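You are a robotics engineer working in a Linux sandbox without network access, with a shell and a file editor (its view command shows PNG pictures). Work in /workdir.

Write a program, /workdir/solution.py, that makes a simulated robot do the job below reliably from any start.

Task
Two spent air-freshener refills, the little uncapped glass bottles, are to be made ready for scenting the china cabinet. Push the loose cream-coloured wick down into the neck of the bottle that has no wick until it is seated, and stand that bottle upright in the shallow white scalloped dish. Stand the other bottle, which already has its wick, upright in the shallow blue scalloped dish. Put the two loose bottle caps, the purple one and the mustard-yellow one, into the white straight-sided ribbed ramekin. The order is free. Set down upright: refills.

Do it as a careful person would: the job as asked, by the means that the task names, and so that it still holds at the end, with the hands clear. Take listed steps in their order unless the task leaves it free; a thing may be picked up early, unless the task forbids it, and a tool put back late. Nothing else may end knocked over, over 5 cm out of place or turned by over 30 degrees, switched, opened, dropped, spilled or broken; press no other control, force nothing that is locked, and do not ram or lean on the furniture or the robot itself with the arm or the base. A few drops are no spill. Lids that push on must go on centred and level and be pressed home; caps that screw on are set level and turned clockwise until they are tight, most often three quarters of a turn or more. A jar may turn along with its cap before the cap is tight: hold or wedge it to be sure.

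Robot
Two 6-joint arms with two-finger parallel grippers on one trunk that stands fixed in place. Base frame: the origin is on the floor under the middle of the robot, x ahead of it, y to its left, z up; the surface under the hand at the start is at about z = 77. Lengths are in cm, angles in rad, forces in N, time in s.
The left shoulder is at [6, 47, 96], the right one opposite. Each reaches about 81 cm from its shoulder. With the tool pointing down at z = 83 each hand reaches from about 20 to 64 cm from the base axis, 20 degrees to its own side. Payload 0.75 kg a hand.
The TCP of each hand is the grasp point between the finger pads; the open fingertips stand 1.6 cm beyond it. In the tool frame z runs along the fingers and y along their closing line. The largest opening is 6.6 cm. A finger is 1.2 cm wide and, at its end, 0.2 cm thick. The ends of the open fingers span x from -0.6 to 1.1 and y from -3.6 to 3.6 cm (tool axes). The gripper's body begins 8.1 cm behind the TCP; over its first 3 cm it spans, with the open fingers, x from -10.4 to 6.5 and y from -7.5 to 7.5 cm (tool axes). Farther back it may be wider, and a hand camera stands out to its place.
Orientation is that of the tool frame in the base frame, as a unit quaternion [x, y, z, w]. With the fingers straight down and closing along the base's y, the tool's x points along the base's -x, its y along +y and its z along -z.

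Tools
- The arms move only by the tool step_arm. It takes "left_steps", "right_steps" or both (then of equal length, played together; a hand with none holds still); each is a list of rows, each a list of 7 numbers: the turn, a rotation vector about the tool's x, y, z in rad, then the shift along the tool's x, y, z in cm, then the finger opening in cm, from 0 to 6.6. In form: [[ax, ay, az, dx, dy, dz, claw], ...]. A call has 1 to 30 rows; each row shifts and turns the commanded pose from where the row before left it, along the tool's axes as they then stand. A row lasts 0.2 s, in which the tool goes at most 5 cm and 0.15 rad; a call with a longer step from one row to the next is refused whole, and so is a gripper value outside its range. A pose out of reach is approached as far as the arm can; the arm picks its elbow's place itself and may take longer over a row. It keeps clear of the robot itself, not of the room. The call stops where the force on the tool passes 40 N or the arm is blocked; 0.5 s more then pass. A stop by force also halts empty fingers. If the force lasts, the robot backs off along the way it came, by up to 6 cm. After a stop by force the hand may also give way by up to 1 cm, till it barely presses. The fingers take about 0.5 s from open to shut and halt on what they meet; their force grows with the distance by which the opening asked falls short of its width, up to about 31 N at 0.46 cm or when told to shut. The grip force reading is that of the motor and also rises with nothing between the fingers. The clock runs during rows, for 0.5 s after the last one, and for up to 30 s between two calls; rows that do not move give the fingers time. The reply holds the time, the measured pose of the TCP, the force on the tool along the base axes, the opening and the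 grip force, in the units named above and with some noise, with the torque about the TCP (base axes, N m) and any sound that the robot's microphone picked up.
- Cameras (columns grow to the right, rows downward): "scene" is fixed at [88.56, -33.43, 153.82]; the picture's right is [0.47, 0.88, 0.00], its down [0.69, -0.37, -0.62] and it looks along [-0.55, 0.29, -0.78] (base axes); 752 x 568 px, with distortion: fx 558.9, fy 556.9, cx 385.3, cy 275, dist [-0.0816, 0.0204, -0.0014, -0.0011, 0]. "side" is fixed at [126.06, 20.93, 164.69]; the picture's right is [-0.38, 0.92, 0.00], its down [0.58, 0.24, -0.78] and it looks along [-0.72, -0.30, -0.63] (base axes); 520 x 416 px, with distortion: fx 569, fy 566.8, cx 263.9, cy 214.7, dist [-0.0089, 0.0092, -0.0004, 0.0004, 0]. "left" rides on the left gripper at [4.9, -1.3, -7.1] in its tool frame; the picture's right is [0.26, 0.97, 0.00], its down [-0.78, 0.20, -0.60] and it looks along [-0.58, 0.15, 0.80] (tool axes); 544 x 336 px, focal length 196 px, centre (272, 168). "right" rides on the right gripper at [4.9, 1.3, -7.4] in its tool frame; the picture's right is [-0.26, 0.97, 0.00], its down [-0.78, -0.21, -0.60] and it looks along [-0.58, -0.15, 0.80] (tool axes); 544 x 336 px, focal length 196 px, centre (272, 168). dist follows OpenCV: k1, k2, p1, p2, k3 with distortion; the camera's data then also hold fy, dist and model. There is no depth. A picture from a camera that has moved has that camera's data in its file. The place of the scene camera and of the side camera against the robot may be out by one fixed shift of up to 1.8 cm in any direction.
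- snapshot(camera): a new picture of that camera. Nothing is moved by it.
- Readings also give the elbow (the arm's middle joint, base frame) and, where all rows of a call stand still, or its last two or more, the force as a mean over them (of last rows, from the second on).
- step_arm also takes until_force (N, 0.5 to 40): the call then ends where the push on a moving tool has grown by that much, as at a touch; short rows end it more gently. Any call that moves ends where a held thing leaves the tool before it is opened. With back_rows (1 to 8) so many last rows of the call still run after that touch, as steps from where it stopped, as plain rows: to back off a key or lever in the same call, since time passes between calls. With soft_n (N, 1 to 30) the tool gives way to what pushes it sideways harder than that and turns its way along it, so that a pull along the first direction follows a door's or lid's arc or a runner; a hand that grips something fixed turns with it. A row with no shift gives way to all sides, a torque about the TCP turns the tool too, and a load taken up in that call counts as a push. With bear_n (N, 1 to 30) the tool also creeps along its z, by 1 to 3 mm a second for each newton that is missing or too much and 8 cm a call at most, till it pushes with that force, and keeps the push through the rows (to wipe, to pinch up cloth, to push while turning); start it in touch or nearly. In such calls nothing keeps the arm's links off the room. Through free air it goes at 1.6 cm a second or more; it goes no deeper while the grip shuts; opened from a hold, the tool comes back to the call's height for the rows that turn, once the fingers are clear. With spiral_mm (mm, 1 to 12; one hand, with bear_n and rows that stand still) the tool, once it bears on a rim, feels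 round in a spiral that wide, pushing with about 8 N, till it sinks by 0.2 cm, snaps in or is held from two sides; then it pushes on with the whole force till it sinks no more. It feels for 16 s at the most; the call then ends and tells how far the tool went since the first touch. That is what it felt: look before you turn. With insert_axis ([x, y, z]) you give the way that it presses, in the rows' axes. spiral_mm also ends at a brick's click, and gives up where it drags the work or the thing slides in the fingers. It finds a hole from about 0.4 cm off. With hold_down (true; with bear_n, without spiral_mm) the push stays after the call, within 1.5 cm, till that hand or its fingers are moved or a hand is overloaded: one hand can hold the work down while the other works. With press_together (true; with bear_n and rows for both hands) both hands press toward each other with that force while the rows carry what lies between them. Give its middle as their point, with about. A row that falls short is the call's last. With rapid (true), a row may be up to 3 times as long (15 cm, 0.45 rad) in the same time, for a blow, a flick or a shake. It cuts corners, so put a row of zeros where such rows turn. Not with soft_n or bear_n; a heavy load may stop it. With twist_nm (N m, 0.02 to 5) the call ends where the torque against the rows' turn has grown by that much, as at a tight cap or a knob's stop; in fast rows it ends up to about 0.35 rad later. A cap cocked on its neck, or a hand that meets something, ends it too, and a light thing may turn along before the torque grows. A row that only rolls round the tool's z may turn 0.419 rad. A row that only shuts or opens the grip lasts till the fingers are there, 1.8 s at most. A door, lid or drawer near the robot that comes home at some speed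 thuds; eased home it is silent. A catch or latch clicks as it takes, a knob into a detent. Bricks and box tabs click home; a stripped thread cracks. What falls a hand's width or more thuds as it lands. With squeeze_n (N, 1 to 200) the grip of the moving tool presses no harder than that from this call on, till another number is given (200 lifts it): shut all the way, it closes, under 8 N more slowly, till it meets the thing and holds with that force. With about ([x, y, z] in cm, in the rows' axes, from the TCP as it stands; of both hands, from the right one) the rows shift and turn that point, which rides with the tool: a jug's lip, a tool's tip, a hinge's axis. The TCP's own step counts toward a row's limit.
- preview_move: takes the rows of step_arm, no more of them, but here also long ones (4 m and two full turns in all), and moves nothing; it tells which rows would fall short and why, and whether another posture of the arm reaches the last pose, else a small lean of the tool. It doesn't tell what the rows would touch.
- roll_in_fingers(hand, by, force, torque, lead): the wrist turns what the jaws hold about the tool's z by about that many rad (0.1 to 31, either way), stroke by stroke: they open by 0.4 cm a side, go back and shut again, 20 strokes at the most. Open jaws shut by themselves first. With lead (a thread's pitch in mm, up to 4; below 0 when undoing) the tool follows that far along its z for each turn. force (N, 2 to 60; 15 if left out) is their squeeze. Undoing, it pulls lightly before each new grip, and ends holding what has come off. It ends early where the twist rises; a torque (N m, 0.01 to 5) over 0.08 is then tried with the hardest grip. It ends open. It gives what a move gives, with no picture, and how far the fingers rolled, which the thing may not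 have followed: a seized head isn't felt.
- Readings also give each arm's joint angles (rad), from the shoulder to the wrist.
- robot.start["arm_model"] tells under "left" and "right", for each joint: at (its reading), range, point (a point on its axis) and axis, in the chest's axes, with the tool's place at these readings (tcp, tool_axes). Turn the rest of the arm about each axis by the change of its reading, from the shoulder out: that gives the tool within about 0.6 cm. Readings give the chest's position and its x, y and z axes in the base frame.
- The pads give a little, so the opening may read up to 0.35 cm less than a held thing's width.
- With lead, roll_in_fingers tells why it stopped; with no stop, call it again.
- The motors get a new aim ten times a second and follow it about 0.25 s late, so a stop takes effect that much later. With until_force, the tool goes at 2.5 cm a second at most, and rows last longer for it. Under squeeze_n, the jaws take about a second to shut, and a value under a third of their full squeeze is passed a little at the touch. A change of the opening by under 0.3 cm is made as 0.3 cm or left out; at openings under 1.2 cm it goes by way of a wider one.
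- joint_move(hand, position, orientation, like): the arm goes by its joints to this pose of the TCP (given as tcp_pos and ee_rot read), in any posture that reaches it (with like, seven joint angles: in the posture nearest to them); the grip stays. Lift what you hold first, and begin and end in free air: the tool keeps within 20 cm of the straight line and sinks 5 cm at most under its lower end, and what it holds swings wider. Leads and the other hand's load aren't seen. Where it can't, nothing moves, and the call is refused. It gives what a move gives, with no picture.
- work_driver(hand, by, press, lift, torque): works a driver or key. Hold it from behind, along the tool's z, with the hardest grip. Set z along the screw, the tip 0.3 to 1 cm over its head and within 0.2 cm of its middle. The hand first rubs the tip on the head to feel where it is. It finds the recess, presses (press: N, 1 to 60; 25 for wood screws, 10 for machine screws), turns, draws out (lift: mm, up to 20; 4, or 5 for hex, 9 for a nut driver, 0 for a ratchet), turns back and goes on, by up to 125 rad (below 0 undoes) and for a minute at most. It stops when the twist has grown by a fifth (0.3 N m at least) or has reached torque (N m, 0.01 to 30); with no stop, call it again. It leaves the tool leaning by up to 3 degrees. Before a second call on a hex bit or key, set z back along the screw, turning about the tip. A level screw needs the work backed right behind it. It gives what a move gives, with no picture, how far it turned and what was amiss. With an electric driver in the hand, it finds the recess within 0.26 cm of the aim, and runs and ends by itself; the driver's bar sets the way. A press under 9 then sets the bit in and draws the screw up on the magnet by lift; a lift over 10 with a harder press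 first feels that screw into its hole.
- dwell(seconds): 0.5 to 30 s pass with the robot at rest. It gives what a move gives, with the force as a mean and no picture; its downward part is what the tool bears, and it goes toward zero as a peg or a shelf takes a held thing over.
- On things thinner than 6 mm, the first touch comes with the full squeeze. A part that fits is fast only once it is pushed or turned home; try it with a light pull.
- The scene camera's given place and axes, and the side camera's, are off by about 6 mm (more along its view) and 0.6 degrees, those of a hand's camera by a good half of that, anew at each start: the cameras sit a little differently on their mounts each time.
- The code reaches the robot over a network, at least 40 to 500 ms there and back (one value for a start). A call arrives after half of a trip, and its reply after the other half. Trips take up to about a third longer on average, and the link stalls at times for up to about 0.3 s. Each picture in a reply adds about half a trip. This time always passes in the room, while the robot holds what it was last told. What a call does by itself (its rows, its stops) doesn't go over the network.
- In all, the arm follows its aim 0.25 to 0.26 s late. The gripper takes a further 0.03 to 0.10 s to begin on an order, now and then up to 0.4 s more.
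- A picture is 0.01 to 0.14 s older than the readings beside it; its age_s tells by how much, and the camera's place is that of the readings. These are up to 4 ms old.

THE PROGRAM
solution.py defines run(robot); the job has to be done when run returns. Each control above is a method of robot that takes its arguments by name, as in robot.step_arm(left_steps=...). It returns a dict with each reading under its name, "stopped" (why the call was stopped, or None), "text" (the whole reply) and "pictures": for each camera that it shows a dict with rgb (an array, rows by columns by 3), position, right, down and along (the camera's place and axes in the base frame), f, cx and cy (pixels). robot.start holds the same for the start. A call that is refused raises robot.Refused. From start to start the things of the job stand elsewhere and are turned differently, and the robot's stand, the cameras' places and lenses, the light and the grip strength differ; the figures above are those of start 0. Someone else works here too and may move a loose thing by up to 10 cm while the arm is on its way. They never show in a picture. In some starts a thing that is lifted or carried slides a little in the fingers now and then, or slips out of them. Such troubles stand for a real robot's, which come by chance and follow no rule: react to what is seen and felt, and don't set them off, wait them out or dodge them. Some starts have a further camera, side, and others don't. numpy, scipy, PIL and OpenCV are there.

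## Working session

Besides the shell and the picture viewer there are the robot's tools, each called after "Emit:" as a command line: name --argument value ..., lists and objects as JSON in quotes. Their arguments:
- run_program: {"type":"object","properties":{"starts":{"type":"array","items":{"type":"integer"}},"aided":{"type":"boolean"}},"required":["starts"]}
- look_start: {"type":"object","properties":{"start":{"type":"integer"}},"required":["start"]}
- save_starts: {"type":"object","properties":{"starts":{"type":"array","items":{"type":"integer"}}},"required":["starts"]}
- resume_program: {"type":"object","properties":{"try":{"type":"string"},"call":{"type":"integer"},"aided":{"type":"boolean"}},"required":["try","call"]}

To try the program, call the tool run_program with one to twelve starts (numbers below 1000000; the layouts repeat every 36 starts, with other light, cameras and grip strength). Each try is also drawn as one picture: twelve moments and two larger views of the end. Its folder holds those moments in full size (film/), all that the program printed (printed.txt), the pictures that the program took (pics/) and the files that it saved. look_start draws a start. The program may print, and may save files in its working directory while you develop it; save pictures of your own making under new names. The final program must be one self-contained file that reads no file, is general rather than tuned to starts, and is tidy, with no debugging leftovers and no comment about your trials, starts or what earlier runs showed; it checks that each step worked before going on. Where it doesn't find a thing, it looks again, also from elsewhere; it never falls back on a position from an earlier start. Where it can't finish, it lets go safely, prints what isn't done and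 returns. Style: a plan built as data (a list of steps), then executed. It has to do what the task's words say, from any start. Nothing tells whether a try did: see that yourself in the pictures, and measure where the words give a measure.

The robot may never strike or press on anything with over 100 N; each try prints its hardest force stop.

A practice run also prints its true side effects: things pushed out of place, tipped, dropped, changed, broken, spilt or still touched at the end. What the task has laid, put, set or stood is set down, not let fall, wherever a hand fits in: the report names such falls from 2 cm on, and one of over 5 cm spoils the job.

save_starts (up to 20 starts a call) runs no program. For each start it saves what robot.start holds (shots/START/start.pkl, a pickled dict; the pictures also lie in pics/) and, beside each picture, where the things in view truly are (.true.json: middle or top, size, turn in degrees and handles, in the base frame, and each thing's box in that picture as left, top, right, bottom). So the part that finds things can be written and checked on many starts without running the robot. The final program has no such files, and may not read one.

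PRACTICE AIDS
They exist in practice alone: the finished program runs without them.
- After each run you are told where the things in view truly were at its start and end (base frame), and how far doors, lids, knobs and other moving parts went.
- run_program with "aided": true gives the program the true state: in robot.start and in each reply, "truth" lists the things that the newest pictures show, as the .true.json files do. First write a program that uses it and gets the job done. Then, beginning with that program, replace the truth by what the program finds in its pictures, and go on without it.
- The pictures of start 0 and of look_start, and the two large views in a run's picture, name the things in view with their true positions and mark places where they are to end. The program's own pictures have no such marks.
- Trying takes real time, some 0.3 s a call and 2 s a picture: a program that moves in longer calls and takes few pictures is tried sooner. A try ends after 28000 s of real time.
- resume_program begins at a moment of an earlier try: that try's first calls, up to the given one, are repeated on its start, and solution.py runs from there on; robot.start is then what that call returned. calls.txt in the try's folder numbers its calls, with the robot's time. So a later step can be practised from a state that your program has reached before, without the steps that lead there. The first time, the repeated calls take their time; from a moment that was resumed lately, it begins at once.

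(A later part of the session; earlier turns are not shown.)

```bash
cd /workdir/dev; ls -la; wc -l p*.py; cat p1_vision.py
```

```text
total 290772
drwxr-xr-x 3 agent agent      4096 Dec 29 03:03 .
drwxr-xr-x 9 agent agent      4096 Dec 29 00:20 ..
-rw-r--r-- 1 agent agent      3347 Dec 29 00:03 006_start1.cam
-rw-r--r-- 1 agent agent      3347 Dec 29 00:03 006_start2.cam
-rw-r--r-- 1 agent agent      3347 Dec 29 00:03 006_start3.cam
-rw-r--r-- 1 agent agent      3347 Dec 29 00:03 006_start7.cam
drwxr-xr-x 2 agent agent      4096 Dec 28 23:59 __pycache__
-rw-r--r-- 1 agent agent      1089 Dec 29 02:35 an1.py
-rw-r--r-- 1 agent agent       440 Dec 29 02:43 an2.py
-rw-r--r-- 1 agent agent      3208 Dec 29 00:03 ba.py
-rwxr-xr-x 1 agent agent       116 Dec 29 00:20 build.sh
-rw-r--r-- 1 agent agent      1932 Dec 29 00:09 colours.py
-rw-r--r-- 1 agent agent      3006 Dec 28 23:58 common.py
-rw-r--r-- 1 agent agent      1982 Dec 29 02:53 cov.py
-rw-r--r-- 1 agent agent      1300 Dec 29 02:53 cov2.py
-rw-r--r-- 1 agent agent      1425 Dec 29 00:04 crops.py
-rw-r--r-- 1 agent agent      1468 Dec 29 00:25 e1.py
-rw-r--r-- 1 agent agent      3828 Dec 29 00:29 e2.py
-rw-r--r-- 1 agent agent      1247 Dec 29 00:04 grip.py
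-rw-r--r-- 1 agent agent      4308 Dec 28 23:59 kin.py
-rw-r--r-- 1 agent agent      1117 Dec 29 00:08 lag.py
-rw-r--r-- 1 agent agent      1292 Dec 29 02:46 lv.py
-rw-r--r-- 1 agent agent      2588 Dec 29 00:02 manh.py
-rw-r--r-- 1 agent agent      1152 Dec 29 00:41 mk007.py
-rw-r--r-- 1 agent agent       403 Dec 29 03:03 mk010.py
-rw-r--r-- 1 agent agent     36215 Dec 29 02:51 notes.txt
-rw-r--r-- 1 agent agent     17782 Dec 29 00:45 p1_vision.py
-rw-r--r-- 1 agent agent     13782 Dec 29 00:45 p2_arm.py
-rw-r--r-- 1 agent agent      4156 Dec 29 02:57 p3_plan.py
-rw-r--r-- 1 agent agent     25695 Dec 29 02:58 p4_job.py
-rw-r--r-- 1 agent agent      3902 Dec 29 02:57 rec.py
-rw-r--r-- 1 agent agent      1642 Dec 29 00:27 replay.py
-rw-r--r-- 1 agent agent     61415 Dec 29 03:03 sol.py
-rw-r--r-- 1 agent agent     65230 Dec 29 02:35 sol009.py
-rw-r--r-- 1 agent agent 155531909 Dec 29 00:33 sv8_1.pkl
-rw-r--r-- 1 agent agent 141805092 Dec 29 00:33 sv8_5.pkl
-rw-r--r-- 1 agent agent       462 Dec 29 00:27 t1.py
-rw-r--r-- 1 agent agent       579 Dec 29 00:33 t2.py
-rw-r--r-- 1 agent agent      1188 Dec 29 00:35 t3.py
-rw-r--r-- 1 agent agent      1537 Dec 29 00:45 t4.py
-rw-r--r-- 1 agent agent       465 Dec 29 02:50 t5.py
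-rw-r--r-- 1 agent agent      1104 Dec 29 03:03 t6.py
-rw-r--r-- 1 agent agent      1157 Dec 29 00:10 t_scene.py
-rw-r--r-- 1 agent agent       557 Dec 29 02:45 v1.py
-rw-r--r-- 1 agent agent       401 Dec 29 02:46 v2.py
-rw-r--r-- 1 agent agent       301 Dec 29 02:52 v3.py
-rw-r--r-- 1 agent agent       544 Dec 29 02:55 v4.py
-rw-r--r-- 1 agent agent       478 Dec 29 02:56 v5.py
-rw-r--r-- 1 agent agent      1197 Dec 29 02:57 x1.py
  402 p1_vision.py
  283 p2_arm.py
   86 p3_plan.py
  549 p4_job.py
 1320 total
"""Ready two air-freshener refills for the china cabinet and tidy their caps away.

Lengths are in cm and angles in rad, in the robot's base frame unless a name says otherwise.
"""
from dataclasses import dataclass, field, replace
from typing import Callable

import cv2
import numpy as np
from scipy.optimize import least_squares
from scipy.spatial.transform import Rotation

X, Y, Z = np.eye(3)
TABLE = 77.0
WORK_LOW, WORK_HIGH = np.array([15.0, -54.0]), np.array([86.0, 28.0])
WICK_LENGTH, WICK_RADIUS, WICK_PROUD = 8.0, 0.35, 2.4
COLLAR_RADIUS, HOLE_RADIUS = 1.1, 0.4
OPEN = 6.6
WICK_GRASP, WICK_TILT = 5.0, np.radians(60)


class Trouble(Exception):
    """A step did not go as intended."""


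def unit(v):
    return v / np.maximum(np.linalg.norm(v, axis=-1, keepdims=True), 1e-9)


def dot(a, b):
    return np.sum(a * b, axis=-1, keepdims=True)


def flat(v):
    return v * [1, 1, 0]


def span(v):
    return np.linalg.norm(flat(v), axis=-1)


def heading(angle):
    return np.stack([np.cos(angle), np.sin(angle), np.zeros_like(angle)], -1)


def bearing(v):
    return float(np.arctan2(v[1], v[0]))


def turn(axis, angle):
    return cv2.Rodrigues(np.asarray(axis, float) * angle)[0]


def turn_vector(matrix):
    return Rotation.from_matrix(matrix).as_rotvec()


def grid(low, high, step):
    """Points on the table between two corners."""
    x, y = np.meshgrid(np.arange(low[0], high[0], step), np.arange(low[1], high[1], step))
    return np.stack([x.ravel(), y.ravel(), np.full(x.size, TABLE)], 1)


# ---------------------------------------------------------------- the things

@dataclass(frozen=True)
class Kind:
    """A round thing: its size, how it looks, and its body as rings (inner and outer radius, bottom, top)."""
    radius: float
    height: float
    colour: str
    outline: str
    rings: tuple
    floor: float = 0.0


DISH = ((0, 5.4, 0, 0.7), (3.9, 5.4, 0, 2.1))
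KINDS = {
    "white dish": Kind(5.3, 2.0, "white", "rim", DISH, floor=0.7),
    "blue dish": Kind(5.3, 2.0, "blue", "rim", DISH, floor=0.7),
    "ramekin": Kind(4.4, 4.5, "grey", "can", ((0, 4.5, 0, 1.0), (3.9, 4.5, 0, 4.6)), floor=1.0),
    "purple cap": Kind(1.25, 4.0, "purple", "can", ((0, 1.25, 0, 4.0),)),
    "yellow cap": Kind(1.25, 4.0, "yellow", "can", ((0, 1.25, 0, 4.0),)),
    "bottle": Kind(2.05, 6.1, "white", "collar", ((0, 2.05, 0, 4.8), (0, COLLAR_RADIUS, 0, 6.1))),
    "wick": Kind(WICK_RADIUS, WICK_LENGTH, "cream", "rod", ((0, WICK_RADIUS, 0, WICK_LENGTH),)),
}


@dataclass
class Thing:
    """A thing as seen: the middle of its foot, and the direction from there to its top."""
    kind: str
    foot: np.ndarray
    axis: np.ndarray
    score: float = 0.0
    proud: float = 0.0

    @property
    def upright(self):
        return self.axis[2] > 0.9

    def at(self, height):
        return self.foot + self.axis * height

    @property
    def top(self):
        return self.at(KINDS[self.kind].height)

    @property
    def middle(self):
        return self.at(KINDS[self.kind].height / 2)

    @property
    def rings(self):
        kind = KINDS[self.kind]
        return kind.rings + (((0, WICK_RADIUS, 0, kind.height + self.proud),) if self.proud else ())

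    def distance(self, points):
        """How far the nearest of these points is from the thing's body."""
        along = (points - self.foot) @ self.axis
        out = np.linalg.norm(points - self.foot - along[..., None] * self.axis, axis=-1)
        nearest = np.inf
        for inner, outer, bottom, top in self.rings:
            sideways = np.maximum(out - outer, inner - out if inner else -np.inf)
            lengthwise = np.maximum(along - top, bottom - along)
            gap = np.hypot(np.maximum(sideways, 0), np.maximum(lengthwise, 0))
            nearest = min(nearest, (gap + np.minimum(np.maximum(sideways, lengthwise), 0)).min())
        return nearest


# ---------------------------------------------------------------- pictures

def ramp(value, low, high):
    return np.clip((value - low) / (high - low), 0, 1)


def chroma(rgb):
    """Brightness, red against green, and a violet-to-yellow measure on which the wood reads zero."""
    red, green, blue = np.moveaxis(np.log(rgb + 4), -1, 0)
    return rgb[..., 1:].mean(-1), red - green, blue - green + 0.55 * (red - green)


def likeness(colour, rgb):
    """How well white-balanced pixels suit a colour, from 0 to 1."""
    light, warm, violet = chroma(rgb)
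    cool = violet - 1.55 * warm
    if colour == "purple":
        return ramp(violet, 0.14, 0.26) * ramp(warm, -0.08, 0.0)
    if colour == "yellow":
        return ramp(-violet, 0.1, 0.24) * ramp(warm, 0.08, 0.16)
    if colour == "blue":
        return ramp(cool, 0.08, 0.16) * ramp(light, 70, 110)
    if colour == "cream":
        return ramp(light, 60, 90) * ramp(warm, 0.24, 0.16) * ramp(cool, -0.02, -0.08)
    if colour == "wood":
        return ramp(warm, 0.0, 0.06) * ramp(violet, -0.2, -0.12) * ramp(violet, 0.26, 0.14)
    neutral = ramp(cool, 0.15, 0.08) * ramp(warm, 0.15, 0.09) * ramp(violet, -0.17, -0.11)
    return neutral * (ramp(light, 70, 100) if colour == "white" else ramp(light, 35, 60))


def contrast(colour, inside, outside):
    """How clearly a thing of this colour ends between two pixels; about 1 at a plain edge."""
    light_in, warm_in, violet_in = chroma(inside)
    light_out, warm_out, violet_out = chroma(outside)
    if colour == "purple":
        return (violet_in - violet_out) / 0.25
    if colour == "yellow":
        return (violet_out - violet_in) / 0.2
    lighter = (light_in - light_out) / (light_in + light_out + 20) / 0.22
    return lighter + (warm_out - warm_in) / 0.5 if colour == "blue" else lighter


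class View:
    """A picture together with the place it was taken from."""

    def __init__(self, picture):
        self.rgb = np.asarray(picture["rgb"], np.float32)
        self.smooth = self.rgb
        self.hidden = np.zeros(self.rgb.shape[:2], np.uint8)
        self.position = np.array(picture["position"], float)
        self.axes = Rotation.from_matrix(
            np.array([picture[name] for name in ("right", "down", "along")], float).T).as_matrix()
        self.focal = float(picture["f"])
        self.centre = np.array([picture["cx"], picture["cy"]], float) - 0.5

    def balance(self, gains):
        self.smooth = cv2.GaussianBlur(self.rgb * gains.astype(np.float32), (0, 0), 0.7)

    def project(self, points):
        local = (points - self.position) @ self.axes
        return np.clip(local[..., :2] / np.maximum(local[..., 2:], 1e-3), -9, 9) * self.focal + self.centre

    def pixel_size(self, points):
        return np.linalg.norm(points - self.position, axis=-1, keepdims=True) / self.focal

    def sample(self, points):
        """The colours at these points, and which of them the picture shows."""
        image, (rows, columns) = self.smooth, self.hidden.shape
        u, v = np.moveaxis(self.project(points), -1, 0)
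        seen = (u > 0) & (v > 0) & (u < columns - 1) & (v < rows - 1)
        u, v = np.where(seen, u, 0), np.where(seen, v, 0)
        i, j = v.astype(int), u.astype(int)
        a, b = (v - i)[..., None].astype(np.float32), (u - j)[..., None].astype(np.float32)
        rgb = ((image[i, j] * (1 - b) + image[i, j + 1] * b) * (1 - a)
               + (image[i + 1, j] * (1 - b) + image[i + 1, j + 1] * b) * a)
        return rgb, seen & (self.hidden[i, j] == 0)

    def hide(self, points, margin=3):
        """Mark the convex body with these corners as blocking the view."""
        points = points[(points - self.position) @ self.axes[:, 2] > 0.3]
        if len(points) > 2:
            hull = cv2.convexHull(self.project(points).astype(np.int32))
            cv2.fillConvexPoly(self.hidden, hull, 1)
            cv2.polylines(self.hidden, [hull], True, 1, 2 * margin)


# ---------------------------------------------------------------- finding things in pictures

def seen_mean(values, seen):
    return (values * seen).sum(-1) / np.maximum(seen.sum(-1), 1)


def over_views(views, measure):
    """The mean of a measure over the pictures, each weighed by how much of the thing it shows."""
    total = weight = 0.0
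    for view in views:
        value, seen = measure(view)
        shown = ramp(seen.mean(-1), 0.15, 0.45)
        total, weight = total + shown * value, weight + shown
    return total / np.maximum(weight, 1 if len(views) < 4 else 2)


def colour_share(views, colour, points):
    def measure(view):
        rgb, seen = view.sample(points)
        return seen_mean(likeness(colour, rgb), seen), seen
    return over_views(views, measure)


def stands_out(views, colour, spots, around):
    """How clearly these spots differ from what is around them."""
    def measure(view):
        rgb, seen = view.sample(spots[:, None] + np.vstack([0 * Z, around]))
        return np.tanh(contrast(colour, rgb[:, :1], rgb[:, 1:])).mean(1), seen & seen.all(1, keepdims=True)
    return over_views(views, measure)


def sketch(view, kind, foot, axis):
    """For each pose: points on the outline, the way out of the thing there, and points on its body."""
    foot, axis = foot[:, None], axis[:, None]
    top = foot + axis * kind.height
    sight = view.position - (foot + top) / 2
    near = unit(sight - axis * dot(sight, axis) + 1e-6 * X)
    side = np.cross(axis, near)

    def spokes(angles):
        return near * np.cos(angles)[:, None] + side * np.sin(angles)[:, None]

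    def rim(centre, radius, out, sign=1):
        return centre + radius * out, np.cross(axis, out), sign * out

    if kind.outline in ("rim", "collar"):
        radius = kind.radius if kind.outline == "rim" else COLLAR_RADIUS
        out = spokes(np.linspace(0, 2 * np.pi, 24, endpoint=False))
        parts, body = [rim(top, radius, out)], top + 0.7 * radius * out[:, 1::2]
        if kind.outline == "collar":
            parts.append(rim(top, HOLE_RADIUS, out[:, 1::2], -1))
    else:
        can = kind.outline == "can"
        spine = foot + axis * kind.height * (np.linspace(0.1, 0.9, 5) if can else np.linspace(0.04, 0.66, 9))[:, None]
        parts = [np.broadcast_arrays(spine + sign * kind.radius * side, axis, sign * side) for sign in (1, -1)]
        body = np.concatenate([spine + share * kind.radius * side for share in ((-0.6, 0, 0.6) if can else (0,))], 1)
        if can:
            for centre, face in ((foot, -axis), (top, axis)):
                out = -spokes(np.linspace(-1.4, 1.4, 9)) * np.sign(dot(view.position - centre, face))
                parts.append(rim(centre, kind.radius, out))
        else:
            parts.append(np.broadcast_arrays(foot + kind.radius * side * np.linspace(-0.5, 0.5, 6)[:, None], side, -axis))
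    points, along, away = (np.concatenate(part, 1) for part in zip(*parts))
    outward = unit(np.cross(along, points - view.position))
    return points, outward * np.sign(dot(outward, away)), body


def support(views, name, foot, axis, slack=0.0, firm=1.0):
    """How well the pictures bear out a thing in each of these poses, from 0 to 1."""
    kind = KINDS[name]
    thinnest = HOLE_RADIUS if kind.outline == "collar" else kind.radius

    def measure(view):
        points, outward, body = sketch(view, kind, foot, axis)
        reach = np.maximum(1.2 * view.pixel_size(points), max(slack, 0.05 * thinnest))
        inside, seen_in = view.sample(points - outward * np.minimum(reach, 0.7 * thinnest))
        outside, seen_out = view.sample(points + outward * reach)
        edges = seen_mean(np.tanh(firm * contrast(kind.colour, inside, outside)), seen_in & seen_out)
        rgb, seen = view.sample(body)
        return np.maximum(edges, 0) * np.sqrt(ramp(seen_mean(likeness(kind.colour, rgb), seen), 0.1, 0.6)), seen_in & seen_out
    return over_views(views, measure)


def refine(views, thing, height_doubt=0.0):
    """Shift a thing, and turn it if it lies, until its outline sits best in the pictures."""
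    anchor = 0.0 if thing.upright else 0.35 * KINDS[thing.kind].height
    centre, yaw, rise = thing.at(anchor), bearing(thing.axis), 0.0
    ray = unit((thing.top if thing.upright else centre) - views[-1].position)
    ticks = (0.0, -1.0, 1.0)
    moves = np.array([(a, b, c, d) for a in ticks for b in ticks for c in (ticks if height_doubt else (0,))
                      for d in ((0,) if thing.upright else ticks)])
    for step in np.repeat([0.3, 0.15, 0.08, 0.04, 0.02, 0.01], 3):
        shift = step * (flat(moves[:, :3]) + 2 * moves[:, 2:3] * ray)
        yaws = yaw + step * moves[:, 3] / max(anchor, 1)
        axes = np.tile(thing.axis, (len(moves), 1)) if thing.upright else heading(yaws)
        scores = support(views, thing.kind, centre + shift - anchor * axes, axes, step, firm=0.4)
        if height_doubt:
            scores = scores - 0.004 * ((rise + shift[:, 2]) / height_doubt) ** 2
        best = scores.argmax()
        centre, yaw, rise, axis = centre + shift[best], yaws[best], rise + shift[best, 2], axes[best]
    foot = centre - anchor * axis
    return replace(thing, foot=foot, axis=axis, score=float(support(views, thing.kind, foot[None], axis[None], firm=1.5)[0]))


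def in_batches(function, *arrays):
    return np.concatenate([np.zeros(0)] + [function(*(array[i:i + 5000] for array in arrays))
                                           for i in range(0, len(arrays[0]), 5000)])


def search(views, name, low, high, lying=False, level=TABLE, most=4):
    """The likeliest places for a thing of this kind between two corners, best first."""
    kind = KINDS[name]
    step = 0.6 if kind.radius > 3 else 0.3

    def coloured(points):
        return in_batches(lambda part: colour_share(views, kind.colour, part), points)

    spots = grid(low, high, step) + Z * (level - TABLE + (kind.radius if lying else 0))
    probes = (Z[None] * 0 if lying else Z[None] * kind.height / 2 if kind.outline == "can"
              else Z * kind.height + heading(np.arange(3) * 2.1) * (3.5 if kind.outline == "rim" else 0.75))
    spots = spots[coloured(spots[:, None] + probes) > 0.3]
    if lying:
        count, sweep, anchor = (36, 2 * np.pi, 0.35) if kind.outline == "rod" else (12, np.pi, 0.5)
        around = heading(np.arange(6) * np.pi / 3) * (kind.radius + 0.6)
        spots = spots[in_batches(lambda part: stands_out(views, kind.colour, part, around), spots) > 0.3]
        axes = np.tile(heading(np.arange(count) * sweep / count), (len(spots), 1))
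        feet = np.repeat(spots, count, 0) - axes * kind.height * anchor
        keep = coloured(feet[:, None] + axes[:, None] * kind.height * np.array([[0.1], [0.6]])) > 0.45
        feet, axes = feet[keep], axes[keep]
    else:
        feet, axes = spots, np.tile(Z, (len(spots), 1))
    scores = in_batches(lambda foot, axis: support(views, name, foot, axis, step), feet, axes)
    middles, found = feet + axes * kind.height / 2, []
    while len(found) < most and len(scores) and scores.max() > 0.25:
        best = scores.argmax()
        found.append(refine(views, Thing(name, feet[best], axes[best]), 0.4))
        scores[span(middles - middles[best]) < max(kind.radius * 1.5, kind.height / 2 if lying else 0)] = 0
    return sorted(found, key=lambda thing: -thing.score)


def wick_shadow(views, bottle):
    """How much darker the far side of the collar looks than its flanks: a wick in the neck hides it."""
    def measure(view):
        sight = unit(bottle.top - view.position)
        far = unit(flat(sight))
        side, radii = np.cross(Z, far), np.linspace(0.62, 0.85, 3)[:, None]
        rgb, seen = view.sample(bottle.top + np.vstack([radii * far, radii * side, -radii * side]))
        light = chroma(rgb)[0]
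        return 1 - light[:3].mean() / max(light[3:].mean(), 1), seen & seen.all() & (0.4 < -sight[2] < 0.95)
    return float(over_views(views, measure))


def cap_in_ramekin(views, name, ramekin):
    """The cap as seen through the ramekin's mouth, or None."""
    mouth = grid((-3.6, -3.6), (3.7, 3.7), 0.3) * [1, 1, 0]
    mouth = ramekin.top + mouth[span(mouth) < 3.6]
    shares = np.array([likeness(KINDS[name].colour, rgb) * seen for rgb, seen in (view.sample(mouth) for view in views)])
    if shares.mean(1).max() < 0.04:
        return None
    middle = np.average(mouth, axis=0, weights=shares.mean(0) ** 3)
    return Thing(name, flat(middle) + Z * ramekin.at(KINDS["ramekin"].floor)[2], Z, 1.0)


def slid_wick(view, wick):
    """The held wick as the picture shows it: it may have slid along itself or been turned aside."""
    side = unit(np.cross(wick.axis, wick.foot - view.position))
    gap = 1.2 * view.pixel_size(wick.foot)

    def differs(inside, outside):
        first, second = (chroma(view.sample(points)[0]) for points in (inside, outside))
        return np.tanh(np.hypot((first[0] - second[0]) / (first[0] + second[0] + 20) / 0.25, (first[2] - second[2]) / 0.25))

    def flanks(spine):
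        return [differs(spine + sign * side * (WICK_RADIUS - gap), spine + sign * side * (WICK_RADIUS + gap)) for sign in (1, -1)]

    lengths = np.arange(-2.0, 2.51, 0.02)
    offsets = np.arange(-0.2, 0.21, 0.01)
    stretch = np.linspace(0.4, 3.0, 14)[:, None]
    spines = wick.foot + wick.axis * stretch + side * offsets[:, None, None] * (1 - stretch / WICK_GRASP)
    foot = wick.foot + side * offsets[np.sum(flanks(spines), axis=(0, 2)).argmax()]
    tips = (foot + wick.axis * lengths[:, None])[:, None]
    across = side * np.linspace(-0.15, 0.15, 3)[:, None]
    within, beyond = (np.minimum(*flanks(tips + sign * wick.axis * np.linspace(0.15, 0.6, 5)[:, None])).mean(1) for sign in (1, -1))
    ends = differs(tips + across + wick.axis * gap, tips + across - wick.axis * gap).mean(1)
    best = (ends + within - beyond - 0.15 * np.minimum(abs(lengths), 1)).argmax()
    return replace(wick, foot=tips[best, 0], score=float(min(ends[best], within[best])))
```

```bash
cd /workdir/dev; cat p2_arm.py p3_plan.py
```

```text
# ---------------------------------------------------------------- the arms

def box(low, high):
    return np.array([[x, y, z] for x in (low[0], high[0]) for y in (low[1], high[1]) for z in (low[2], high[2])], float)


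def finger(sign, opening):
    """The corners of one finger in tool axes."""
    sections = ((1.6, 0.6, 0.2), (-4.5, 2.7, 2.6), (-7.5, 1.5, 2.6))
    return np.array([[side * half, sign * (opening / 2 + out), z]
                     for z, half, thick in sections for side in (1, -1) for out in (0, thick)])


class Arm:
    """One arm, steered by its true joint angles: turret, shoulder, elbow, forearm, wrist pitch, wrist roll.

    The readings are off by fixed offsets, which calibration finds. The soft joints trail their
    command by an amount that depends on the way they last turned, and the command allows for that.
    """

    LOWEST = np.array([-2.9, -1.7, 0.5, -2.9, -1.7, -2.9])
    HIGHEST = np.array([2.9, 1.15, 2.95, 2.9, 2.05, 2.9])
    STRAIGHT_WRIST = 0.22

    def __init__(self, robot, side):
        self.robot, self.side, self.reading = robot, side, robot.start
        model = robot.start["arm_model"][side]
        shoulder, elbow, wrist = np.array(model["point"])[[1, 3, 5]]
        self.shoulder = shoulder + Z * robot.start["chest position"][2]
        self.upper, self.fore, self.hand = (np.linalg.norm(link) for link in
                                            (elbow - shoulder, wrist - elbow, model["tcp"] - wrist))
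        link = elbow - shoulder
        self.crook = np.arctan2(np.cross(model["axis"][1], Z) @ link, link[2]) - model["at"][1]
        self.sign = 1 if side == "right" else -1
        self.signs = np.array([self.sign, 1, 1, self.sign, 1, self.sign])
        self.offsets, self.mount, self.calibrated = np.zeros(6), np.zeros(6), False
        self.gains, self.claw, self.held = np.ones(3), OPEN, None
        self.resync()

    def resync(self):
        """Take the place where the arm stands as the one it was told."""
        self.command, self.goal = self.read_joints, self.joints
        self.rising = np.ones(6, bool)

    @property
    def read_joints(self):
        return np.delete(self.reading[f"{self.side}_joint angles"], 2) * self.signs

    @property
    def joints(self):
        return self.read_joints + self.offsets

    @property
    def tcp(self):
        return self.pose(self.joints)[0] - self.pose(self.read_joints)[0] + self.reading[f"{self.side}_tcp_pos"]

    @property
    def axes(self):
        return self.pose(self.joints)[1]

    @property
    def opening(self):
        return self.reading[f"{self.side}_opening"]

    @property
    def force(self):
        return np.array(self.reading[f"{self.side}_ft_force"])

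    def pose(self, q):
        turret = turn(Z, q[0])
        forearm = turret @ turn(Y, q[1] + q[2])
        axes = forearm @ turn(Z, q[3]) @ turn(Y, q[4]) @ turn(Z, q[5])
        upper_arm = turret @ turn(Y, q[1] + self.crook)
        return self.shoulder + self.upper * upper_arm[:, 2] + self.fore * forearm[:, 2] + self.hand * axes[:, 2], axes

    def reach_wrist(self, wrist):
        """The first three joints for this place of the wrist, or for the nearest that it can take."""
        wrist = wrist - self.shoulder
        cosine = (wrist @ wrist - self.upper ** 2 - self.fore ** 2) / (2 * self.upper * self.fore)
        bend = np.clip(np.arccos(np.clip(cosine, -1, 1)), self.LOWEST[2] - self.crook, self.HIGHEST[2] - self.crook)
        lean = np.arctan2(span(wrist), wrist[2]) - np.arctan2(self.fore * np.sin(bend),
                                                              self.upper + self.fore * np.cos(bend))
        return np.array([bearing(wrist), lean - self.crook, bend + self.crook])

    def solve(self, tcp, axes, near=np.zeros(6)):
        """The joint angles for a pose, or None where it is out of reach."""
        q = self.reach_wrist(tcp - self.hand * axes[:, 2])
        rest = (turn(Z, q[0]) @ turn(Y, q[1] + q[2])).T @ axes
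        forearm = near[3] + (bearing(rest[:, 2]) - near[3] + np.pi / 2) % np.pi - np.pi / 2
        rest = turn(Z, -forearm) @ rest
        pitch = np.arctan2(rest[0, 2], rest[2, 2])
        q = np.r_[q, forearm, pitch, bearing((turn(Y, -pitch) @ rest)[:, 0])]
        return q if np.all(q > self.LOWEST + 1e-6) and np.all(q < self.HIGHEST - 1e-6) else None

    def shifted(self, q, shift):
        tcp, axes = self.pose(q)
        return self.solve(tcp + shift, axes, q)

    def keep_wrist(self, q, tcp):
        """The posture that takes the TCP to this place, or near it, with the hand pitched and rolled as in q."""
        q, pitch = q.copy(), q[[1, 2, 4]].sum()
        for _ in range(8):
            q[:3] = self.reach_wrist(tcp - self.hand * self.pose(q)[1][:, 2])
            q[4] = np.clip(pitch - q[1] - q[2], self.LOWEST[4], self.HIGHEST[4])
        return q

    def line(self, start, end, step=2.5):
        """The postures that take the TCP along a straight line."""
        (here, _), (there, _) = self.pose(start), self.pose(end)
        count = int(np.ceil(max(np.linalg.norm(there - here) / step, np.linalg.norm(end - start) / 0.1) - 1e-3))
        return [self.keep_wrist(start + (end - start) * share, here + (there - here) * share)
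                for share in np.arange(1, count) / count] + [end] * (count > 0)

    def lag(self, q):
        """By how much each joint trails its command, given the way it last turned."""
        tcp, axes = self.pose(q)
        radius = (span(tcp - self.shoulder) + span(tcp - self.hand * axes[:, 2] - self.shoulder)) / 2
        beyond_elbow = radius - self.upper * np.sin(q[1] + self.crook)
        return np.where(self.rising, [-2.6, 0.07 * radius, -2.5, -3, -3, -3],
                        [2.6, 0.88 * radius, 0.46 * beyond_elbow, 3, 6.5, 3]) / 1000

    def command_for(self, q):
        change = q - self.goal
        self.rising = np.where(abs(change) > 5e-4, change > 0, self.rising)
        self.goal = q
        return q - self.offsets - self.lag(q)

    def rows_to(self, command):
        (here, old), (there, new) = self.pose(self.command), self.pose(command)
        rotation, shift = turn_vector(old.T @ new), old.T @ (there - here)
        if np.linalg.norm(rotation) > 0.145 or np.linalg.norm(shift) > 4.8:
            return self.rows_to((self.command + command) / 2) + self.rows_to(command)
        self.command = command
        return [[*rotation.tolist(), *shift.tolist(), float(self.claw)]]

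    def send(self, rows, **options):
        for first in range(0, len(rows), 30):
            self.reading = self.robot.step_arm(**{f"{self.side}_steps": rows[first:first + 30]}, **options)
            if self.reading["stopped"] or "out of reach" in self.reading["text"]:
                self.resync()
                raise Trouble(f"the {self.side} arm was stopped: {self.reading['stopped'] or 'out of reach'}")

    def hop(self, command):
        tcp, axes = self.pose(command)
        self.reading = self.robot.joint_move(
            hand=self.side, position=tcp.tolist(), orientation=Rotation.from_matrix(axes).as_quat().tolist(),
            like=np.insert(command * self.signs, 2, 0).tolist())
        self.command = command
        if self.reading["stopped"]:
            self.resync()
            raise Trouble(f"the {self.side} arm was stopped: {self.reading['stopped']}")

    def follow(self, path, **options):
        """Go along a path. Rows cannot lead through a straight wrist, so the arm goes by its joints there."""
        commands = [self.command_for(q) for q in path]
        rows, previous = [], self.command
        for index, command in enumerate(commands):
            if min(abs(command[4]), abs(previous[4])) > self.STRAIGHT_WRIST and command[4] * previous[4] > 0 \
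                    and abs(previous[4] - self.command[4]) < 1e-9:
                rows += self.rows_to(command)
            elif index == len(commands) - 1 or abs(command[4]) > self.STRAIGHT_WRIST \
                    or np.linalg.norm(self.pose(command)[0] - self.pose(self.command)[0]) > 5:
                self.send(rows, **options)
                rows = []
                self.hop(command)
            previous = command
        self.send(rows, **options)

    def go(self, q, step=2.5, **options):
        self.follow(self.line(self.goal, q, step), **options)

    def shift(self, shift, step=1.0, **options):
        q = self.shifted(self.goal, shift)
        if q is None:
            raise Trouble(f"the {self.side} arm cannot reach")
        self.go(q, step, **options)

    def lower(self, target, step, in_hand=np.zeros(3)):
        """Lower a point of the hand onto a target step by step. Tells whether something held it up."""
        history = []
        while True:
            left = target - self.tcp - self.axes @ in_hand
            if left[2] > -0.08:
                return False
            drop = min(-left[2] + 0.05, step if history else max(step, 0.7))
            self.shift(flat(left) * min(0.7, 0.5 / max(span(left), 1e-6)) - Z * drop, step=0.8)
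            history.append((self.tcp[2] - self.pose(self.goal)[0][2], self.force[2]))
            shortfall, push = history[-1] - np.min(history[-5:], axis=0)
            if shortfall > 0.3 or (push > 5 and shortfall > 0.1):
                return True

    def rest(self, seconds=0.5):
        self.reading = self.robot.dwell(seconds=seconds)

    def grip(self, opening, **options):
        self.claw = opening
        self.send(self.rows_to(self.command) * 2, **options)

    def snap(self):
        """A picture of the hand's camera, taken at rest, with the fingers marked as hiding the view."""
        self.rest()
        picture = self.robot.snapshot(camera=self.side)["pictures"][self.side]
        view = View(picture)
        tcp, axes = self.pose(self.read_joints)
        view.joints, view.on_hand = self.read_joints, (axes.T @ (view.position - tcp), axes.T @ view.axes)
        self.place(view)
        tcp, axes = self.pose(self.joints)
        for sign in (1, -1):
            view.hide(tcp + finger(sign, self.opening) @ axes.T, margin=6)
        return view

    def camera_pose(self, view, offsets, mount):
        tcp, axes = self.pose(view.joints + offsets)
        return tcp + axes @ (view.on_hand[0] + mount[:3]), axes @ turn(mount[3:], 1.0) @ view.on_hand[1]

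    def place(self, view):
        view.position, view.axes = self.camera_pose(view, self.offsets, self.mount)
        view.balance(self.gains)

    def calibrate(self, views):
        """Find the joint offsets and the camera's seat under which the pictures agree with each other."""
        marks = [landmarks(view) for view in views]
        pairs = [(i, j, *same_landmarks(marks[i], marks[j])) for i in range(len(views)) for j in range(i)]
        pairs = [pair for pair in pairs if len(pair[2]) >= 6]
        if sum(len(pair[2]) for pair in pairs) < 100:
            raise Trouble(f"the {self.side} camera shows too little to calibrate the arm")
        doubt = np.r_[np.radians([0.5, 0.5, 0.5, 4, 4, 4]), [0.3] * 3, np.radians([0.35] * 3)]

        def misfit(x, pixels):
            poses = [self.camera_pose(view, x[:6], x[6:]) for view in views]
            errors = []
            for i, j, rays_i, rays_j in pairs:
                a, b, base = rays_i @ poses[i][1].T, rays_j @ poses[j][1].T, poses[i][0] - poses[j][0]
                normal_a, normal_b = np.cross(base, a), np.cross(base, b)
                errors.append(dot(normal_a, b) / np.sqrt(dot(normal_a, normal_a) + dot(normal_b, normal_b)))
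            errors = np.concatenate(errors).ravel() * views[0].focal / pixels
            return np.r_[np.sign(errors) * np.sqrt(np.log1p(errors ** 2)), x / doubt]

        x = np.zeros(12)
        for pixels in (8, 3, 1, 0.5):
            x = least_squares(misfit, x, x_scale=doubt, args=(pixels,)).x
        self.goal = self.goal + x[:6] - self.offsets
        self.offsets, self.mount, self.gains, self.calibrated = x[:6], x[6:], white_gains(views), True
        for view in views:
            self.place(view)


def white_gains(views):
    """The colour gains that make the brightest things in these pictures white."""
    pixels = np.vstack([view.rgb[view.hidden == 0][::7] for view in views])
    pixels = pixels[pixels.max(1) < 250]
    bright = pixels[pixels.mean(1) >= np.percentile(pixels.mean(1), 85)]
    return np.median(bright[:, 1:2] / np.maximum(bright, 1), axis=0)


def landmarks(view):
    """Distinctive spots of a picture: their rays in the camera's axes, and their descriptors."""
    grey = (255 * np.sqrt(view.rgb.mean(-1) / 255)).astype(np.uint8)
    spots, looks = cv2.SIFT_create(contrastThreshold=0.02, enable_precise_upscale=True).detectAndCompute(grey, 1 - view.hidden)
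    if len(spots) < 2:
        return np.zeros((2, 3)), np.zeros((2, 128))
    pixels = np.array([spot.pt for spot in spots])
    rays = unit(np.c_[(pixels - view.centre) / view.focal, np.ones(len(pixels))])
    return rays, np.sqrt(looks / looks.sum(1, keepdims=True))


def same_landmarks(first, second):
    """The rays to the spots that two pictures share, leaving out those that ride with the camera."""
    alike = first[1] @ second[1].T
    partner = alike.argmax(1)
    gaps = np.sqrt(np.maximum(2 - 2 * np.sort(alike, 1)[:, -2:], 0))
    keep = (gaps[:, 1] < 0.78 * gaps[:, 0]) & (alike.argmax(0)[partner] == np.arange(len(alike)))
    keep &= np.linalg.norm(first[0] - second[0][partner], axis=1) > 0.02
    return first[0][keep], second[0][partner[keep]]


def hand_axes(down, facing, tilt):
    """Tool axes that lean from one direction toward another, with the camera on the trailing side."""
    z = down * np.cos(tilt) + facing * np.sin(tilt)
    x = down * np.sin(tilt) - facing * np.cos(tilt)
    return np.stack([x, np.cross(z, x), z], 1)


# ---------------------------------------------------------------- room for the hand

def lattice(low, high, step=2.0):
    ticks = [np.linspace(a, b, int(np.ceil((b - a) / step)) + 1) for a, b in zip(low, high)]
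    return np.stack(np.meshgrid(*ticks), -1).reshape(-1, 3)


NO_LOAD = np.zeros((0, 3))
GRIPPER_BODY = np.vstack([lattice((-2, -7.5, -12), (2, 7.5, -7)), lattice((-11, -2.4, -14), (-6.5, 2.4, -8)),
                          lattice((4, -2.4, -11), (6.5, 2.4, -6.6)), lattice((-4, -4, -20), (4, 4, -12), 4.0)])


def finger_points(opening):
    shares = np.linspace(0, 1, 7)[:, None, None]
    points = []
    for sign in (1, -1):
        tip, knuckle, root = finger(sign, opening).reshape(3, 4, 3)
        for corners in (tip + shares * (knuckle - tip), knuckle + shares[2::2] * (root - knuckle)):
            points += [corners.reshape(-1, 3), ((corners[:, :2] + corners[:, 2:]) / 2).reshape(-1, 3)]
    return np.vstack(points)


def clearance(poses, opening, things, load=NO_LOAD):
    """The least room that the gripper and its load have in any of these poses."""
    hand = np.vstack([GRIPPER_BODY, finger_points(opening), load])
    points = np.array([tcp + hand @ axes.T for tcp, axes in poses])
    room = points[:, :len(GRIPPER_BODY), 2].min() - TABLE - 0.5
    points = points[points[..., 2] < TABLE + 13]
    return min([room] + [thing.distance(points) for thing in things if len(points)])


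def strain(q):
    """How awkward a posture is for fine work: a nearly straight wrist or elbow, or a folded elbow."""
    wrist = 20 * ramp(abs(q[4]), 0.33, 0.25) + ramp(abs(q[4]), 0.9, 0.3) ** 2
    return wrist + 1.5 * ramp(q[2], 1.0, 0.5) ** 2 + ramp(q[2], 2.7, 2.95)


@dataclass(order=True)
class Stance:
    """A posture for taking or leaving a thing, rated by how awkward and how cramped it is."""
    cost: float = np.inf
    q: np.ndarray = field(default=None, compare=False)


def rate(arm, tcp, axes, opening, things, load, rise):
    q = arm.solve(tcp, axes)
    above = None if q is None else arm.solve(tcp + Z * rise, axes, q)
    if above is None or q[4] * above[4] < 0:
        return Stance()
    room = clearance([(tcp + Z * height, axes) for height in (0, rise / 3)], opening, things, load)
    return Stance(max(strain(q), strain(above)) + 2 * max(0.0, 1.4 - room) ** 2 + 10 * (room < 0.2), q)


def best_stance(arm, point, in_hand, tilt, opening, things, load=NO_LOAD, rise=6.0):
    """The best way to face a point with the tool so tilted, and a given point of the hand on it."""
    best = Stance()
    things = [thing for thing in things if span(thing.foot - point) < 22]
    for swing in sorted(np.arange(-1.5, 1.51, 0.15), key=abs):
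        if 0.5 * swing ** 2 < best.cost:
            axes = hand_axes(-Z, heading(bearing(point - arm.shoulder) + swing), tilt)
            stance = rate(arm, point - axes @ in_hand, axes, opening, things, load, rise)
            best = min(best, replace(stance, cost=stance.cost + 0.5 * swing ** 2))
    return best


def route(arm, end, things, load, level):
    """A path to a posture that keeps to this height or more: straight if it can, else round or over things."""
    def lifted(q, height):
        tcp, axes = arm.pose(q)
        return arm.keep_wrist(q, tcp + Z * max(0.0, height - tcp[2]))

    best, most_room = None, -np.inf
    for extra, aside in ((0, 0), (0, 6), (0, -6), (0, 12), (0, -12), (3, 0), (6, 0), (9, 0), (13, 0)):
        first, last = lifted(arm.goal, level + extra), lifted(end, level + extra)
        here, there = arm.pose(first)[0], arm.pose(last)[0]
        middle = arm.keep_wrist((first + last) / 2, (here + there) / 2 + aside * unit(np.cross(Z, there - here)))
        across = arm.line(first, middle) + arm.line(middle, last)
        poses = [arm.pose(q) for q in [first] + arm.line(first, middle, 1.5) + arm.line(middle, last, 1.5)]
        room = min(clearance(poses, max(arm.opening, 1.0), things, load), *(tcp[2] - level + 2 for tcp, _ in poses))
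        if room > most_room:
            best, most_room = arm.line(arm.goal, first, 1.5) + across + arm.line(last, end, 1.5), room
        if room > 1.2:
            break
    return best
```

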